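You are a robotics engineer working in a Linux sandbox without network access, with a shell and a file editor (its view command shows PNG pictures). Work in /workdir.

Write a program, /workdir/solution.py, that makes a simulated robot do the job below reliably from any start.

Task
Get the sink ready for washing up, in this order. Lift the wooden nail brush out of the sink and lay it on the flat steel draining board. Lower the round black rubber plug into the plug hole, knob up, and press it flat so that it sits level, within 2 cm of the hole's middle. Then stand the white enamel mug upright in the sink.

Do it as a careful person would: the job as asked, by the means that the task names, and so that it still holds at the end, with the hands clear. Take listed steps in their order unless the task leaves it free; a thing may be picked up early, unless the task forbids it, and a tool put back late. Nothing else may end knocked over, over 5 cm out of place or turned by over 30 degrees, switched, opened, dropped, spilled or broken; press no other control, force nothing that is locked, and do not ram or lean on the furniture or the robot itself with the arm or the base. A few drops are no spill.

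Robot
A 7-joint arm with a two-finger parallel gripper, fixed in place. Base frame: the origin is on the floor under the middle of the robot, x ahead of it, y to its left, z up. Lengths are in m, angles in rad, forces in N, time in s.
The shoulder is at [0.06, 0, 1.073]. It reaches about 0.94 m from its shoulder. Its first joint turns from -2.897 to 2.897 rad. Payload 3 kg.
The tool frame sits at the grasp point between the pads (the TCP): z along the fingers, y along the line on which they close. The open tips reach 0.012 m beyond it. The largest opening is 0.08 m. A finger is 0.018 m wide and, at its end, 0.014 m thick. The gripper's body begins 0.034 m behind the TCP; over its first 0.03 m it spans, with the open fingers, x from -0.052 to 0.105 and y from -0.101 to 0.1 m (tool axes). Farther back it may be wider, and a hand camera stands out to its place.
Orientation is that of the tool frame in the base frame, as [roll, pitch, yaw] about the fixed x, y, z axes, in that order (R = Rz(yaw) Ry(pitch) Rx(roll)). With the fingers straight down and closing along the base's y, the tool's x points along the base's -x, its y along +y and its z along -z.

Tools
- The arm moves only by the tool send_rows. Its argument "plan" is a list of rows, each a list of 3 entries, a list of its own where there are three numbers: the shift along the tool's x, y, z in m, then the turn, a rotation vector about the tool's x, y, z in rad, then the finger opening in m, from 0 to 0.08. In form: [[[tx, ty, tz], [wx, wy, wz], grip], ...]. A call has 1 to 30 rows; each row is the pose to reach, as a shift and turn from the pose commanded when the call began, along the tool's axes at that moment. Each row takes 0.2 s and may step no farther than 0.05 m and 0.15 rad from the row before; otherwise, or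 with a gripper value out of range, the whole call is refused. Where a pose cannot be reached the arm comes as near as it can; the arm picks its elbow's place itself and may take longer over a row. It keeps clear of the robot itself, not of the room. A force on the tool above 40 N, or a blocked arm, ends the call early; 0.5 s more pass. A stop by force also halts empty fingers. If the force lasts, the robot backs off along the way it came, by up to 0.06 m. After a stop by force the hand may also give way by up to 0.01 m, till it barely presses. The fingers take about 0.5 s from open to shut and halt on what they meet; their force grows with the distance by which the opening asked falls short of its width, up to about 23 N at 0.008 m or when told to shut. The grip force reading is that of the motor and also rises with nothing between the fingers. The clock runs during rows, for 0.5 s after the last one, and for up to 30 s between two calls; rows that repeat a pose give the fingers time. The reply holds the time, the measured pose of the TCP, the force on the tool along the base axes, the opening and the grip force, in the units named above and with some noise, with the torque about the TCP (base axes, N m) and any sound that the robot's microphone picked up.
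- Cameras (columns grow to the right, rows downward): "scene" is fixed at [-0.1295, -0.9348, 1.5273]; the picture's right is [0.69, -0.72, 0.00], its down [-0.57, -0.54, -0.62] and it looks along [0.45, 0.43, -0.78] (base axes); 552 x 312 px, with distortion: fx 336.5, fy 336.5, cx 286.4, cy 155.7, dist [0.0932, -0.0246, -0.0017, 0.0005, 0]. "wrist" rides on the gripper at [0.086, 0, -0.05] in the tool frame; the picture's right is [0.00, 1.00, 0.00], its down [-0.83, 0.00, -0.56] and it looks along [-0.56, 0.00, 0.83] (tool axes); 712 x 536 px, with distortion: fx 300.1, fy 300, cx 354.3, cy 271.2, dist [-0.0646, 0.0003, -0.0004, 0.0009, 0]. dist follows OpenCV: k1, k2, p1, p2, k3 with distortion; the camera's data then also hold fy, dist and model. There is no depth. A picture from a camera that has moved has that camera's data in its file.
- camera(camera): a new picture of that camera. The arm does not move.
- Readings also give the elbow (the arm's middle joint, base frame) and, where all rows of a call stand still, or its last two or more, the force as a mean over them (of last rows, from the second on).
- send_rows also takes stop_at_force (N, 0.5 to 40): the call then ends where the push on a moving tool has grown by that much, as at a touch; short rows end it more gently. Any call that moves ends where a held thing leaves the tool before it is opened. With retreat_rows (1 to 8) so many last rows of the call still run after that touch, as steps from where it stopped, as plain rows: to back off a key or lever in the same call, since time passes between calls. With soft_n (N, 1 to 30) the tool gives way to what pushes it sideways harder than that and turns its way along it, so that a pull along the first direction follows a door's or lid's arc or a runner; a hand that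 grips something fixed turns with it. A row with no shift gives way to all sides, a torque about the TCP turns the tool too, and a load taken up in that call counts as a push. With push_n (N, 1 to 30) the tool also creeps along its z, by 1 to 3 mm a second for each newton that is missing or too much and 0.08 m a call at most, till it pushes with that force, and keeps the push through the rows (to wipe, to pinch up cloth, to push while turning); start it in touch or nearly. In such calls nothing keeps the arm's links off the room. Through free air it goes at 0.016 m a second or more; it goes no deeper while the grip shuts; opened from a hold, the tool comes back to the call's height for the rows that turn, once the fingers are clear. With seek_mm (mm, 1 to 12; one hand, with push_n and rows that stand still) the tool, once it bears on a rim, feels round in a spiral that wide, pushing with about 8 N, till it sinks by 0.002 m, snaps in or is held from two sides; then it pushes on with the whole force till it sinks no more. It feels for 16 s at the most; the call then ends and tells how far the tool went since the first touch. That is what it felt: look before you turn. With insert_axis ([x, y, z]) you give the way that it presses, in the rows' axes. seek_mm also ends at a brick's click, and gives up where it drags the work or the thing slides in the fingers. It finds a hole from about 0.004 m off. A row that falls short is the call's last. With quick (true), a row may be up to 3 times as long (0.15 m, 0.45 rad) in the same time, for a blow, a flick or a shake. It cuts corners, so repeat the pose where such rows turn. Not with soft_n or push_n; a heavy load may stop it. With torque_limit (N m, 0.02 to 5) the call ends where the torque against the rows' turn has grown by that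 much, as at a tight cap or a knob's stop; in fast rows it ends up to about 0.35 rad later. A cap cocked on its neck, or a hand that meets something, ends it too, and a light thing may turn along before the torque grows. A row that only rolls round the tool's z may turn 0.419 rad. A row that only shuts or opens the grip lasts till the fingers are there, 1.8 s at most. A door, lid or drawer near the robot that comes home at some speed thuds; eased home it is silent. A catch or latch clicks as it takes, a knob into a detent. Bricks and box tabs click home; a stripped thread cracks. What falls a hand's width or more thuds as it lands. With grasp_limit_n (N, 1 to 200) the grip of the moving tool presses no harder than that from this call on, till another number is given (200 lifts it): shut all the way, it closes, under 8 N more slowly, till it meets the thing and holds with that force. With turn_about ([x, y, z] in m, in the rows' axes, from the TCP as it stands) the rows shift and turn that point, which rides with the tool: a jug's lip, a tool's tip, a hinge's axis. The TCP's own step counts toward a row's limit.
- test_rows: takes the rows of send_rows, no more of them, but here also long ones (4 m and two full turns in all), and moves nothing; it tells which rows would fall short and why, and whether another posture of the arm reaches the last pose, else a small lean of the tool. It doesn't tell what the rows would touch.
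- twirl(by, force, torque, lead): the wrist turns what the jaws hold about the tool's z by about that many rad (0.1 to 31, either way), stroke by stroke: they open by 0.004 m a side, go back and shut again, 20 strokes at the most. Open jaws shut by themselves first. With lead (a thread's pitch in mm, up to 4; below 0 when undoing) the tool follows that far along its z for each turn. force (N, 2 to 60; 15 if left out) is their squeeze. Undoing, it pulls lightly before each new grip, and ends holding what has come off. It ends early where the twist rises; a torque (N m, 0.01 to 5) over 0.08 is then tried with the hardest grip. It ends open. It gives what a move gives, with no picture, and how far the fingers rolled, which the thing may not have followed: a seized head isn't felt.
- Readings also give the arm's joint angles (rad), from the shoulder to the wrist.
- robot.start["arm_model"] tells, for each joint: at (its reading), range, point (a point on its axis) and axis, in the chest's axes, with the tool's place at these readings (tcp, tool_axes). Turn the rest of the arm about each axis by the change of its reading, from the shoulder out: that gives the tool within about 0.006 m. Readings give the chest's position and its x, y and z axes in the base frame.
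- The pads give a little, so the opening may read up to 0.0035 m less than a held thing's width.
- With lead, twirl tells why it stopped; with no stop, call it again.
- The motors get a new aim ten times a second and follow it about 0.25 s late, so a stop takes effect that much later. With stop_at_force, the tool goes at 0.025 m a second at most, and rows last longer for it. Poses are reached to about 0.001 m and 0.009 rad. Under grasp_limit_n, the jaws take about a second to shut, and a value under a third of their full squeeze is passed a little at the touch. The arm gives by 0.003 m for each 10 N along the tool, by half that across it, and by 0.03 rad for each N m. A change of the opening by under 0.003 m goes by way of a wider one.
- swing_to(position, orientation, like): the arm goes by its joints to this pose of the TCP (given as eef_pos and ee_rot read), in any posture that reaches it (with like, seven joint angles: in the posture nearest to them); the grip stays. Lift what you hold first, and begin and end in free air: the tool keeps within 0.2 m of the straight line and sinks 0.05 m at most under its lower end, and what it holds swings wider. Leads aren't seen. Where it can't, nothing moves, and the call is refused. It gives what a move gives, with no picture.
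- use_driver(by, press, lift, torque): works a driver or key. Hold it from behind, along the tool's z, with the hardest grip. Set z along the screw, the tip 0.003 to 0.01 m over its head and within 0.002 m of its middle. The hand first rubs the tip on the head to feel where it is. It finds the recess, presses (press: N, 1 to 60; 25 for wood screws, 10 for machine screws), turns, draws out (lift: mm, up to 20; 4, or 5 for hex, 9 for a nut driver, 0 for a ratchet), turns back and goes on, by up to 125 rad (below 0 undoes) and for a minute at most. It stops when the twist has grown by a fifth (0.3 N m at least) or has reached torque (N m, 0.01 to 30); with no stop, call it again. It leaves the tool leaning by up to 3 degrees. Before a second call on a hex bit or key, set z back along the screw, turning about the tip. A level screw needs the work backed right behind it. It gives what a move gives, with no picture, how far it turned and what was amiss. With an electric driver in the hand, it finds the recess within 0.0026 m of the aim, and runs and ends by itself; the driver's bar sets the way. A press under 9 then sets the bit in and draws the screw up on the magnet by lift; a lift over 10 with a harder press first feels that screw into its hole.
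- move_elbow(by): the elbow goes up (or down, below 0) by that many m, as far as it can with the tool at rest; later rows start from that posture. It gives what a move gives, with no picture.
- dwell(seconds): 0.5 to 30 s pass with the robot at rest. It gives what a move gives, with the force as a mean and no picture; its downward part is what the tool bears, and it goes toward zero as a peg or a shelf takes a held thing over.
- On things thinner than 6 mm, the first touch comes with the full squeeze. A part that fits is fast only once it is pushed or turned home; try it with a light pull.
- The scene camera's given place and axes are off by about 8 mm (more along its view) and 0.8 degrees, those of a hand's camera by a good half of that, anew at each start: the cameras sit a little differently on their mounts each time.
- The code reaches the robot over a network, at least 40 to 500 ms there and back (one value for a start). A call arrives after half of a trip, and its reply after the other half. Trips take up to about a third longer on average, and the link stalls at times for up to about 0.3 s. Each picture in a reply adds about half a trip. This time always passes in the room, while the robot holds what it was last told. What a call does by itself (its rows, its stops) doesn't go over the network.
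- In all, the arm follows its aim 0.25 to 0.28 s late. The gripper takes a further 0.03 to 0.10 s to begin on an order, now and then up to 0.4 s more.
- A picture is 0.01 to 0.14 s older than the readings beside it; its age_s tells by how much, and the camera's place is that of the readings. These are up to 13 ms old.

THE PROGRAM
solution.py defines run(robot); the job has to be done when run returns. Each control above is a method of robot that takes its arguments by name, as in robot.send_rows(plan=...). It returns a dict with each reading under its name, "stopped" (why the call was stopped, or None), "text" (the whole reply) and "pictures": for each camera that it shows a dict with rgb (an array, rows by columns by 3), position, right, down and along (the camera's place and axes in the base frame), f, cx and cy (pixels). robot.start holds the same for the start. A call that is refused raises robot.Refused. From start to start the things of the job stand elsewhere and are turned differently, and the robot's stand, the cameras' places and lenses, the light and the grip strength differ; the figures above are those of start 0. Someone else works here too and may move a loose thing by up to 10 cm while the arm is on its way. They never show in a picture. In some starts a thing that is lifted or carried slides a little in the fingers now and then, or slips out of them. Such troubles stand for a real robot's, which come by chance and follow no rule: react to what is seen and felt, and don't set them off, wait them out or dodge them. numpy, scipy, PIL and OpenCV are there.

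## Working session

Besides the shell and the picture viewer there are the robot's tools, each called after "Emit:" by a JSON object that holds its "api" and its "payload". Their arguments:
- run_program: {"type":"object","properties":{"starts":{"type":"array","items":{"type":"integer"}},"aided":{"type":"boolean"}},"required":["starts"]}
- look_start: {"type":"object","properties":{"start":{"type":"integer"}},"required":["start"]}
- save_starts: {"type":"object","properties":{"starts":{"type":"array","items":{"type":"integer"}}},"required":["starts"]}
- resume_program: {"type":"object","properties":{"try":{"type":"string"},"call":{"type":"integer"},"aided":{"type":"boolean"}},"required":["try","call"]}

Start 0 reads:
time_s: 0.0
eef_pos: [0.0302, -0.4356, 1.079]
ee_rot: [3.141, 0.0, 3.141]
contact_force: [0.4, -0.2, -0.5]
moment: [-0.01, -0.04, -0.02]
opening: 0.0801
grasp_force: 0.1
joint angles: [-1.614, -0.34, -0.024, 2.414, -0.009, 1.07, -1.632]
elbow: [0.0575, 0.0277, 1.4006]
chest position: [0.0001, -0.0001, 1.0731]
chest axes: [[1.0, 0.0, 0.0], [0.0, 1.0, 0.0], [0.0, 0.0, 1.0]]
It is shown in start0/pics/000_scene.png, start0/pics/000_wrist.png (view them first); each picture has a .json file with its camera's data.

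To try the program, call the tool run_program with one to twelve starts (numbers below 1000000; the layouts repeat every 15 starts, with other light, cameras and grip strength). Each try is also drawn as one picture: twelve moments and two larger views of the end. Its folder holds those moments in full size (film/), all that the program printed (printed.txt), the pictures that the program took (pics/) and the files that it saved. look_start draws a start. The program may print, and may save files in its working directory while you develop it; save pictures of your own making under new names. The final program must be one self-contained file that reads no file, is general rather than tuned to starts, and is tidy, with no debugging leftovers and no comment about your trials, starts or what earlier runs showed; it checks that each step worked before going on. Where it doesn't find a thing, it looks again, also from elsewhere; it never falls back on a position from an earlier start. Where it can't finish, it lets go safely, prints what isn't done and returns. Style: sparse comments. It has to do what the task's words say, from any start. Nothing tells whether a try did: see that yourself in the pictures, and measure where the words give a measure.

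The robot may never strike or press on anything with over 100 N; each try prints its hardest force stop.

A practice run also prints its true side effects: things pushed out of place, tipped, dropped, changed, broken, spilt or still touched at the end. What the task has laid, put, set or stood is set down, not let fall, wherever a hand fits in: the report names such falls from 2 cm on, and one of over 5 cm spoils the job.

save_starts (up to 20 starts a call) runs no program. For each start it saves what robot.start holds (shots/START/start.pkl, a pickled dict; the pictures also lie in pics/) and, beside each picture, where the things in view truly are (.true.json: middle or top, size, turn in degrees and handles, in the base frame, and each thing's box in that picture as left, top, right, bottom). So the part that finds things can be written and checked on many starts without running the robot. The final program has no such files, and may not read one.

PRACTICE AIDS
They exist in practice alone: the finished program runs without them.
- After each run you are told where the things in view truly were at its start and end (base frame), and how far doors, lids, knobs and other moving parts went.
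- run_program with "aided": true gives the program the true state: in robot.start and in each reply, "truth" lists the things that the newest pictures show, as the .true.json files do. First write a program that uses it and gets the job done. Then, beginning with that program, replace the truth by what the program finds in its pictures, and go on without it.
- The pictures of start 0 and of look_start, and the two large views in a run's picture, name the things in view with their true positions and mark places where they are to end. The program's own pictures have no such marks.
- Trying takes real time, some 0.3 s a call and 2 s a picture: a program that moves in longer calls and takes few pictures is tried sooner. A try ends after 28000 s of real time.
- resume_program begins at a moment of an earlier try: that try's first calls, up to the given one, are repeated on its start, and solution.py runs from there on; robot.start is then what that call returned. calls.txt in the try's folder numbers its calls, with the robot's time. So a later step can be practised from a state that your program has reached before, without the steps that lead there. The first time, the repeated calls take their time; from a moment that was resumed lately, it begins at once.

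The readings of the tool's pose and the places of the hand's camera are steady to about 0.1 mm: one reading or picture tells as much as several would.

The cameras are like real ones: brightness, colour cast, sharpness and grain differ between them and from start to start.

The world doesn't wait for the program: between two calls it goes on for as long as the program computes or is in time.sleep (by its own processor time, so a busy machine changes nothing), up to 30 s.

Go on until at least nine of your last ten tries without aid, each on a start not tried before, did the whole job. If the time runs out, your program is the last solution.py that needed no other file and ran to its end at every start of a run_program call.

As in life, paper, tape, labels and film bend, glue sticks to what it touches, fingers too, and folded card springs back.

```bash
cd /workdir; ls -laR . | head -50; cat start0/pics/*.json; nproc; python3 --version; pip list 2>/dev/null
```

```text
.:
total 16
drwxr-xr-x  4 agent agent 4096 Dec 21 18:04 .
drwxr-xr-x 22 root  root  4096 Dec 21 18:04 ..
drwxr-xr-x  2 agent agent 4096 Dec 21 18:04 pics
drwxr-xr-x  3 agent agent 4096 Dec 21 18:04 start0

./pics:
total 8
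drwxr-xr-x 2 agent agent 4096 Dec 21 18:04 .
drwxr-xr-x 4 agent agent 4096 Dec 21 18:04 ..

./start0:
total 12
drwxr-xr-x 3 agent agent 4096 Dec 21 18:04 .
drwxr-xr-x 4 agent agent 4096 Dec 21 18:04 ..
drwxr-xr-x 2 agent agent 4096 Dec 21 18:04 pics

./start0/pics:
total 772
drwxr-xr-x 2 agent agent   4096 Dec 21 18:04 .
drwxr-xr-x 3 agent agent   4096 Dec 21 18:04 ..
-rw-r--r-- 1 agent agent    277 Jan  1  1970 000_scene.json
-rw-r--r-- 1 agent agent 247560 Jan  1  1970 000_scene.png
-rw-r--r-- 1 agent agent    275 Jan  1  1970 000_wrist.json
-rw-r--r-- 1 agent agent 523795 Jan  1  1970 000_wrist.png
{"position": [-0.1295, -0.9348, 1.5273], "right": [0.6903, -0.7235, 0.0], "down": [-0.5666, -0.5406, -0.6219], "along": [0.45, 0.4293, -0.7831], "f": 336.5, "cx": 286.4, "cy": 155.7, "fy": 336.5, "dist": [0.0932, -0.0246, -0.0017, 0.0005, 0], "model": "radial", "age_s": 0.041}{"position": [-0.0564, -0.4357, 1.1297], "right": [-0.0005, 1.0, 0.0003], "down": [0.8267, 0.0003, 0.5625], "along": [0.5625, 0.0005, -0.8267], "f": 300.1, "cx": 354.3, "cy": 271.2, "fy": 300.0, "dist": [-0.0646, 0.0003, -0.0004, 0.0009, 0], "model": "radial", "age_s": 0.04}2
Python 3.13.15
```

View /workdir/start0/pics/000_scene.png

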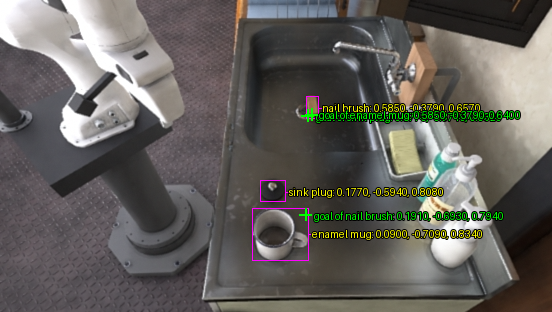

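View /workdir/start0/pics/000_wrist.png

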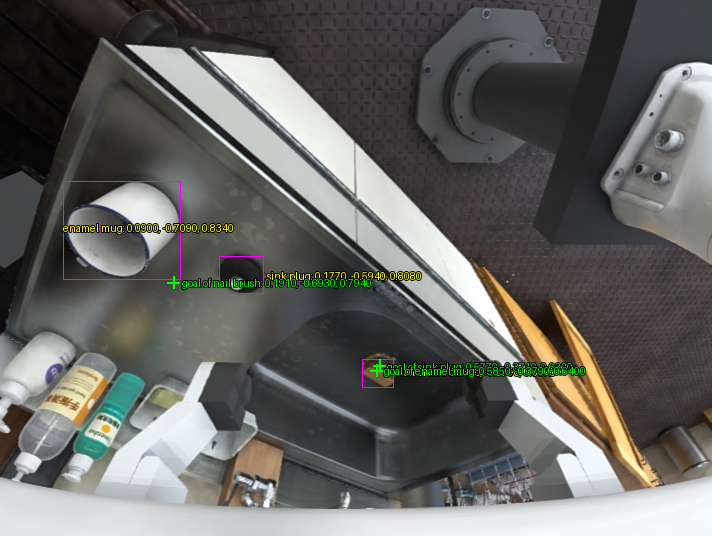

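Emit:
{"api": "save_starts", "payload": {"starts": [0,1,2,3,4,5,6,7,8,9,10,11,12,13,14,15,16,17,18,19]}}

```text
shots/0: start.pkl, pics/000_scene.true.json, pics/000_wrist.true.json
shots/1: start.pkl, pics/000_scene.true.json, pics/000_wrist.true.json
shots/2: start.pkl, pics/000_scene.true.json, pics/000_wrist.true.json
shots/3: start.pkl, pics/000_scene.true.json, pics/000_wrist.true.json
shots/4: start.pkl, pics/000_scene.true.json, pics/000_wrist.true.json
shots/5: start.pkl, pics/000_scene.true.json, pics/000_wrist.true.json
shots/6: start.pkl, pics/000_scene.true.json, pics/000_wrist.true.json
shots/7: start.pkl, pics/000_scene.true.json, pics/000_wrist.true.json
shots/8: start.pkl, pics/000_scene.true.json, pics/000_wrist.true.json
shots/9: start.pkl, pics/000_scene.true.json, pics/000_wrist.true.json
shots/10: start.pkl, pics/000_scene.true.json, pics/000_wrist.true.json
shots/11: start.pkl, pics/000_scene.true.json, pics/000_wrist.true.json
shots/12: start.pkl, pics/000_scene.true.json, pics/000_wrist.true.json
shots/13: start.pkl, pics/000_scene.true.json, pics/000_wrist.true.json
shots/14: start.pkl, pics/000_scene.true.json, pics/000_wrist.true.json
shots/15: start.pkl, pics/000_scene.true.json, pics/000_wrist.true.json
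shots/16: start.pkl, pics/000_scene.true.json, pics/000_wrist.true.json
shots/17: start.pkl, pics/000_scene.true.json, pics/000_wrist.true.json
shots/18: start.pkl, pics/000_scene.true.json, pics/000_wrist.true.json
shots/19: start.pkl, pics/000_scene.true.json, pics/000_wrist.true.json
```

```bash
cd /workdir; ls -R shots/0; cat shots/0/pics/*.true.json; python3 -c "
import pickle
d=pickle.load(open('shots/0/start.pkl','rb'))
for k,v in d.items():
    if k=='pictures':
        for c,p in v.items():
            print(c,{a:(b if a!='rgb' else b.shape) for a,b in p.items()})
    else: print(k,repr(v))
"; python3 -c "import cv2,scipy,numpy,PIL;print(cv2.__version__,scipy.__version__,numpy.__version__,PIL.__version__)"; python3 -c "import matplotlib"; python3 -c "import sklearn"; python3 -c "import torch"
```

```text
shots/0:
pics
start.pkl

shots/0/pics:
000_scene.json
000_scene.png
000_scene.true.json
000_wrist.json
000_wrist.png
000_wrist.true.json
{"time_s": 0.0, "things": [{"name": "nail brush", "centre": [0.585, -0.379, 0.657], "size": [0.095, 0.036, 0.034], "yaw": -135.0, "tilt": 0, "foot_top_z": [0.64, 0.674], "box": [306, 96, 318, 118]}, {"name": "draining board", "top": [0.191, -0.693, 0.794], "size": [0.31, 0.35], "yaw": -135.0}, {"name": "sink plug", "centre": [0.177, -0.594, 0.808], "size": [0.061, 0.061, 0.027], "yaw": -135.0, "tilt": 0, "foot_top_z": [0.794, 0.821], "box": [260, 180, 285, 201]}, {"name": "plug hole", "top": [0.577, -0.371, 0.632], "size": [0.062, 0.062], "yaw": -135.0}, {"name": "enamel mug", "centre": [0.09, -0.709, 0.834], "size": [0.118, 0.086, 0.08], "yaw": -62.0, "tilt": 0, "foot_top_z": [0.794, 0.874], "handles": [[0.117, -0.759, 0.845]], "box": [252, 208, 308, 260]}, {"name": "sink", "top": [0.585, -0.379, 0.64], "size": [0.5, 0.32],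 "yaw": -135.0}]}{"time_s": 0.0, "things": [{"name": "nail brush", "centre": [0.585, -0.379, 0.657], "size": [0.095, 0.036, 0.034], "yaw": -135.0, "tilt": 0, "foot_top_z": [0.64, 0.674], "box": [362, 359, 393, 387]}, {"name": "draining board", "top": [0.191, -0.693, 0.794], "size": [0.31, 0.35], "yaw": -135.0}, {"name": "sink plug", "centre": [0.177, -0.594, 0.808], "size": [0.061, 0.061, 0.027], "yaw": -135.0, "tilt": 0, "foot_top_z": [0.794, 0.821], "box": [219, 256, 263, 293]}, {"name": "plug hole", "top": [0.577, -0.371, 0.632], "size": [0.062, 0.062], "yaw": -135.0}, {"name": "enamel mug", "centre": [0.09, -0.709, 0.834], "size": [0.118, 0.086, 0.08], "yaw": -62.0, "tilt": 0, "foot_top_z": [0.794, 0.874], "handles": [[0.117, -0.759, 0.845]], "box": [63, 181, 180, 279]}, {"name": "sink", "top": [0.585, -0.379, 0.64], "size": [0.5, 0.32], "yaw": -135.0}]}stopped None
text 'time_s: 0.0\neef_pos: [0.0302, -0.4356, 1.079]\nee_rot: [3.141, 0.0, 3.141]\ncontact_force: [0.4, -0.2, -0.5]\nmoment: [-0.01, -0.04, -0.02]\nopening: 0.0801\ngrasp_force: 0.1\njoint angles: [-1.614, -0.34, -0.024, 2.414, -0.009, 1.07, -1.632]\nelbow: [0.0575, 0.0277, 1.4006]\nchest position: [0.0001, -0.0001, 1.0731]\nchest axes: [[1.0, 0.0, 0.0], [0.0, 1.0, 0.0], [0.0, 0.0, 1.0]]'
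time_s 0.0
eef_pos [0.0302, -0.4356, 1.079]
ee_rot [3.141, 0.0, 3.141]
contact_force [0.4, -0.2, -0.5]
moment [-0.01, -0.04, -0.02]
opening 0.0801
grasp_force 0.1
joint angles [-1.614, -0.34, -0.024, 2.414, -0.009, 1.07, -1.632]
elbow [0.0575, 0.0277, 1.4006]
chest position [0.0001, -0.0001, 1.0731]
chest axes [[1.0, 0.0, 0.0], [0.0, 1.0, 0.0], [0.0, 0.0, 1.0]]
scene {'position': array([-0.1295, -0.9348,  1.5273]), 'right': array([ 0.6903, -0.7235,  0.    ]), 'down': array([-0.5666, -0.5406, -0.6219]), 'along': array([ 0.45  ,  0.4293, -0.7831]), 'f': 336.5, 'cx': 286.4, 'cy': 155.7, 'fy': 336.5, 'dist': array([ 0.0932, -0.0246, -0.0017,  0.0005,  0.    ]), 'model': 'radial', 'age_s': 0.041, 'rgb': (312, 552, 3)}
wrist {'position': array([-0.0564, -0.4357,  1.1297]), 'right': array([-5.e-04,  1.e+00,  3.e-04]), 'down': array([8.267e-01, 3.000e-04, 5.625e-01]), 'along': array([ 5.625e-01,  5.000e-04, -8.267e-01]), 'f': 300.1, 'cx': 354.3, 'cy': 271.2, 'fy': 300.0, 'dist': array([-0.0646,  0.0003, -0.0004,  0.0009,  0.    ]), 'model': 'radial', 'age_s': 0.04, 'rgb': (536, 712, 3)}
arm_model {'at': [-1.61426, -0.34104, -0.02374, 2.41344, -0.00908, 1.06919, -1.63188], 'range': [[-2.86234, 2.86234], [-1.72788, 1.72788], [-2.86234, 2.86234], [0.10472, 3.03687], [-2.86234, 2.86234], [-0.57596, 3.12414], [-3.64774, 2.07694]], 'point': [[0.06, 0.0, 0.0], [0.06, 0.0, 0.0], [0.0646, 0.1056, 0.2978], [0.0593, 0.028, 0.3254], [0.0355, -0.3476, 0.213], [0.0355, -0.3476, 0.213], [0.0301, -0.4354, 0.106]], 'axis': [[0.0, 0.0, 1.0], [0.9991, -0.0434, 0.0], [0.0145, 0.3341, 0.9424], [0.9978, -0.0656, 0.0079], [-0.0537, -0.8751, -0.4809], [0.9981, -0.0613, 0.0], [0.0, 0.0001, -1.0]], 'slides': [False, False, False, False, False, False, False], 'tcp': [0.0301, -0.4354, 0.006], 'tool_axes':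 [[-1.0, 0.0002, 0.0], [0.0002, 1.0, 0.0001], [0.0, 0.0001, -1.0]]}
4.12.0 1.16.1 2.3.5 12.3.0Traceback (most recent call last):
  File "<string>", line 1, in <module>
    import matplotlib
ModuleNotFoundError: No module named 'matplotlib'
Traceback (most recent call last):
  File "<string>", line 1, in <module>
    import sklearn
ModuleNotFoundError: No module named 'sklearn'
Traceback (most recent call last):
  File "<string>", line 1, in <module>
    import torch
ModuleNotFoundError: No module named 'torch'
```

```bash
cd /workdir; cat > tools_show.py <<'E'
import pickle,json,numpy as np,cv2
for s in range(20):
    d=pickle.load(open(f'shots/{s}/start.pkl','rb'))
    t={}
    for c in ('scene','wrist'):
        for x in json.load(open(f'shots/{s}/pics/000_{c}.true.json'))['things']: t[x['name']]=x
    print(s,d['eef_pos'],d['ee_rot'],d['chest position'],d['joint angles'],d['pictures']['scene']['position'],d['pictures']['scene']['rgb'].shape,d['pictures']['wrist']['rgb'].shape, d['pictures']['wrist']['f'])
    for k,x in t.items():
        print('    ',k,x.get('centre',x.get('top')),x['size'],x['yaw'],x.get('tilt'),x.get('handles',''))
E
python3 tools_show.py
python3 -c "
import pickle,cv2,numpy as np
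for c in ('scene','wrist'):
  ims=[]
  for s in range(20):
    d=pickle.load(open(f'shots/{s}/start.pkl','rb'))
    im=d['pictures'][c]['rgb'][:,:,::-1]
    im=cv2.resize(im,(480,270) if c=='scene' else (480,360),interpolation=cv2.INTER_AREA)
    cv2.putText(im,str(s),(5,25),0,0.9,(0,255,255),2)
    ims.append(im)
  cv2.imwrite(f'/tmp/all_{c}.png',np.vstack([np.hstack(ims[i*4:i*4+4]) for i in range(5)]))
"
```

```text
0 [0.0302, -0.4356, 1.079] [3.141, 0.0, 3.141] [0.0001, -0.0001, 1.0731] [-1.614, -0.34, -0.024, 2.414, -0.009, 1.07, -1.632] [-0.1295 -0.9348  1.5273] (312, 552, 3) (536, 712, 3) 300.1
     nail brush [0.585, -0.379, 0.657] [0.095, 0.036, 0.034] -135.0 0 
     draining board [0.191, -0.693, 0.794] [0.31, 0.35] -135.0 None 
     sink plug [0.177, -0.594, 0.808] [0.061, 0.061, 0.027] -135.0 0 
     plug hole [0.577, -0.371, 0.632] [0.062, 0.062] -135.0 None 
     enamel mug [0.09, -0.709, 0.834] [0.118, 0.086, 0.08] -62.0 0 [[0.117, -0.759, 0.845]]
     sink [0.585, -0.379, 0.64] [0.5, 0.32] -135.0 None 
1 [-0.0465, -0.4305, 1.0754] [-3.142, 0.0, 3.141] [-0.0001, -0.0001, 1.0729] [-1.789, -0.316, -0.023, 2.4, -0.009, 1.058, -1.806] [0.6143 0.3043 1.4409] (312, 552, 3) (536, 712, 3) 300.1
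     nail brush [0.55, -0.344, 0.657] [0.095, 0.036, 0.034] -135.0 0 
     draining board [0.156, -0.658, 0.794] [0.31, 0.35] -135.0 None 
     sink plug [0.142, -0.559, 0.808] [0.061, 0.061, 0.027] -135.0 0 
     plug hole [0.542, -0.335, 0.632] [0.062, 0.062] -135.0 None 
     enamel mug [0.258, -0.671, 0.834] [0.118, 0.086, 0.08] 62.0 0 [[0.284, -0.621, 0.845]]
     sink [0.55, -0.344, 0.64] [0.5, 0.32] -135.0 None 
2 [0.4825, 0.1712, 1.0505] [3.141, 0.0, 3.141] [-0.0001, -0.0, 1.0729] [0.377, -0.251, 0.009, 2.403, 0.002, 0.99, 0.384] [ 0.927  -0.4042  1.3442] (312, 552, 3) (536, 712, 3) 300.1
     nail brush [0.379, 0.515, 0.657] [0.095, 0.036, 0.034] -45.0 0 
     draining board [0.693, 0.12, 0.794] [0.31, 0.35] -45.0 None 
     sink plug [0.665, 0.105, 0.808] [0.061, 0.061, 0.027] 136.0 0 
     plug hole [0.371, 0.506, 0.632] [0.062, 0.062] -45.0 None 
     enamel mug [0.821, 0.083, 0.834] [0.118, 0.086, 0.08] 63.0 0 [[0.847, 0.133, 0.845]]
     sink [0.379, 0.515, 0.64] [0.5, 0.32] -45.0 None Traceback (most recent call last):
  File "/workdir/tools_show.py", line 9, in <module>
    print('    ',k,x.get('centre',x.get('top')),x['size'],x['yaw'],x.get('tilt'),x.get('handles',''))
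                                                ~^^^^^^^^
KeyError: 'size'
```

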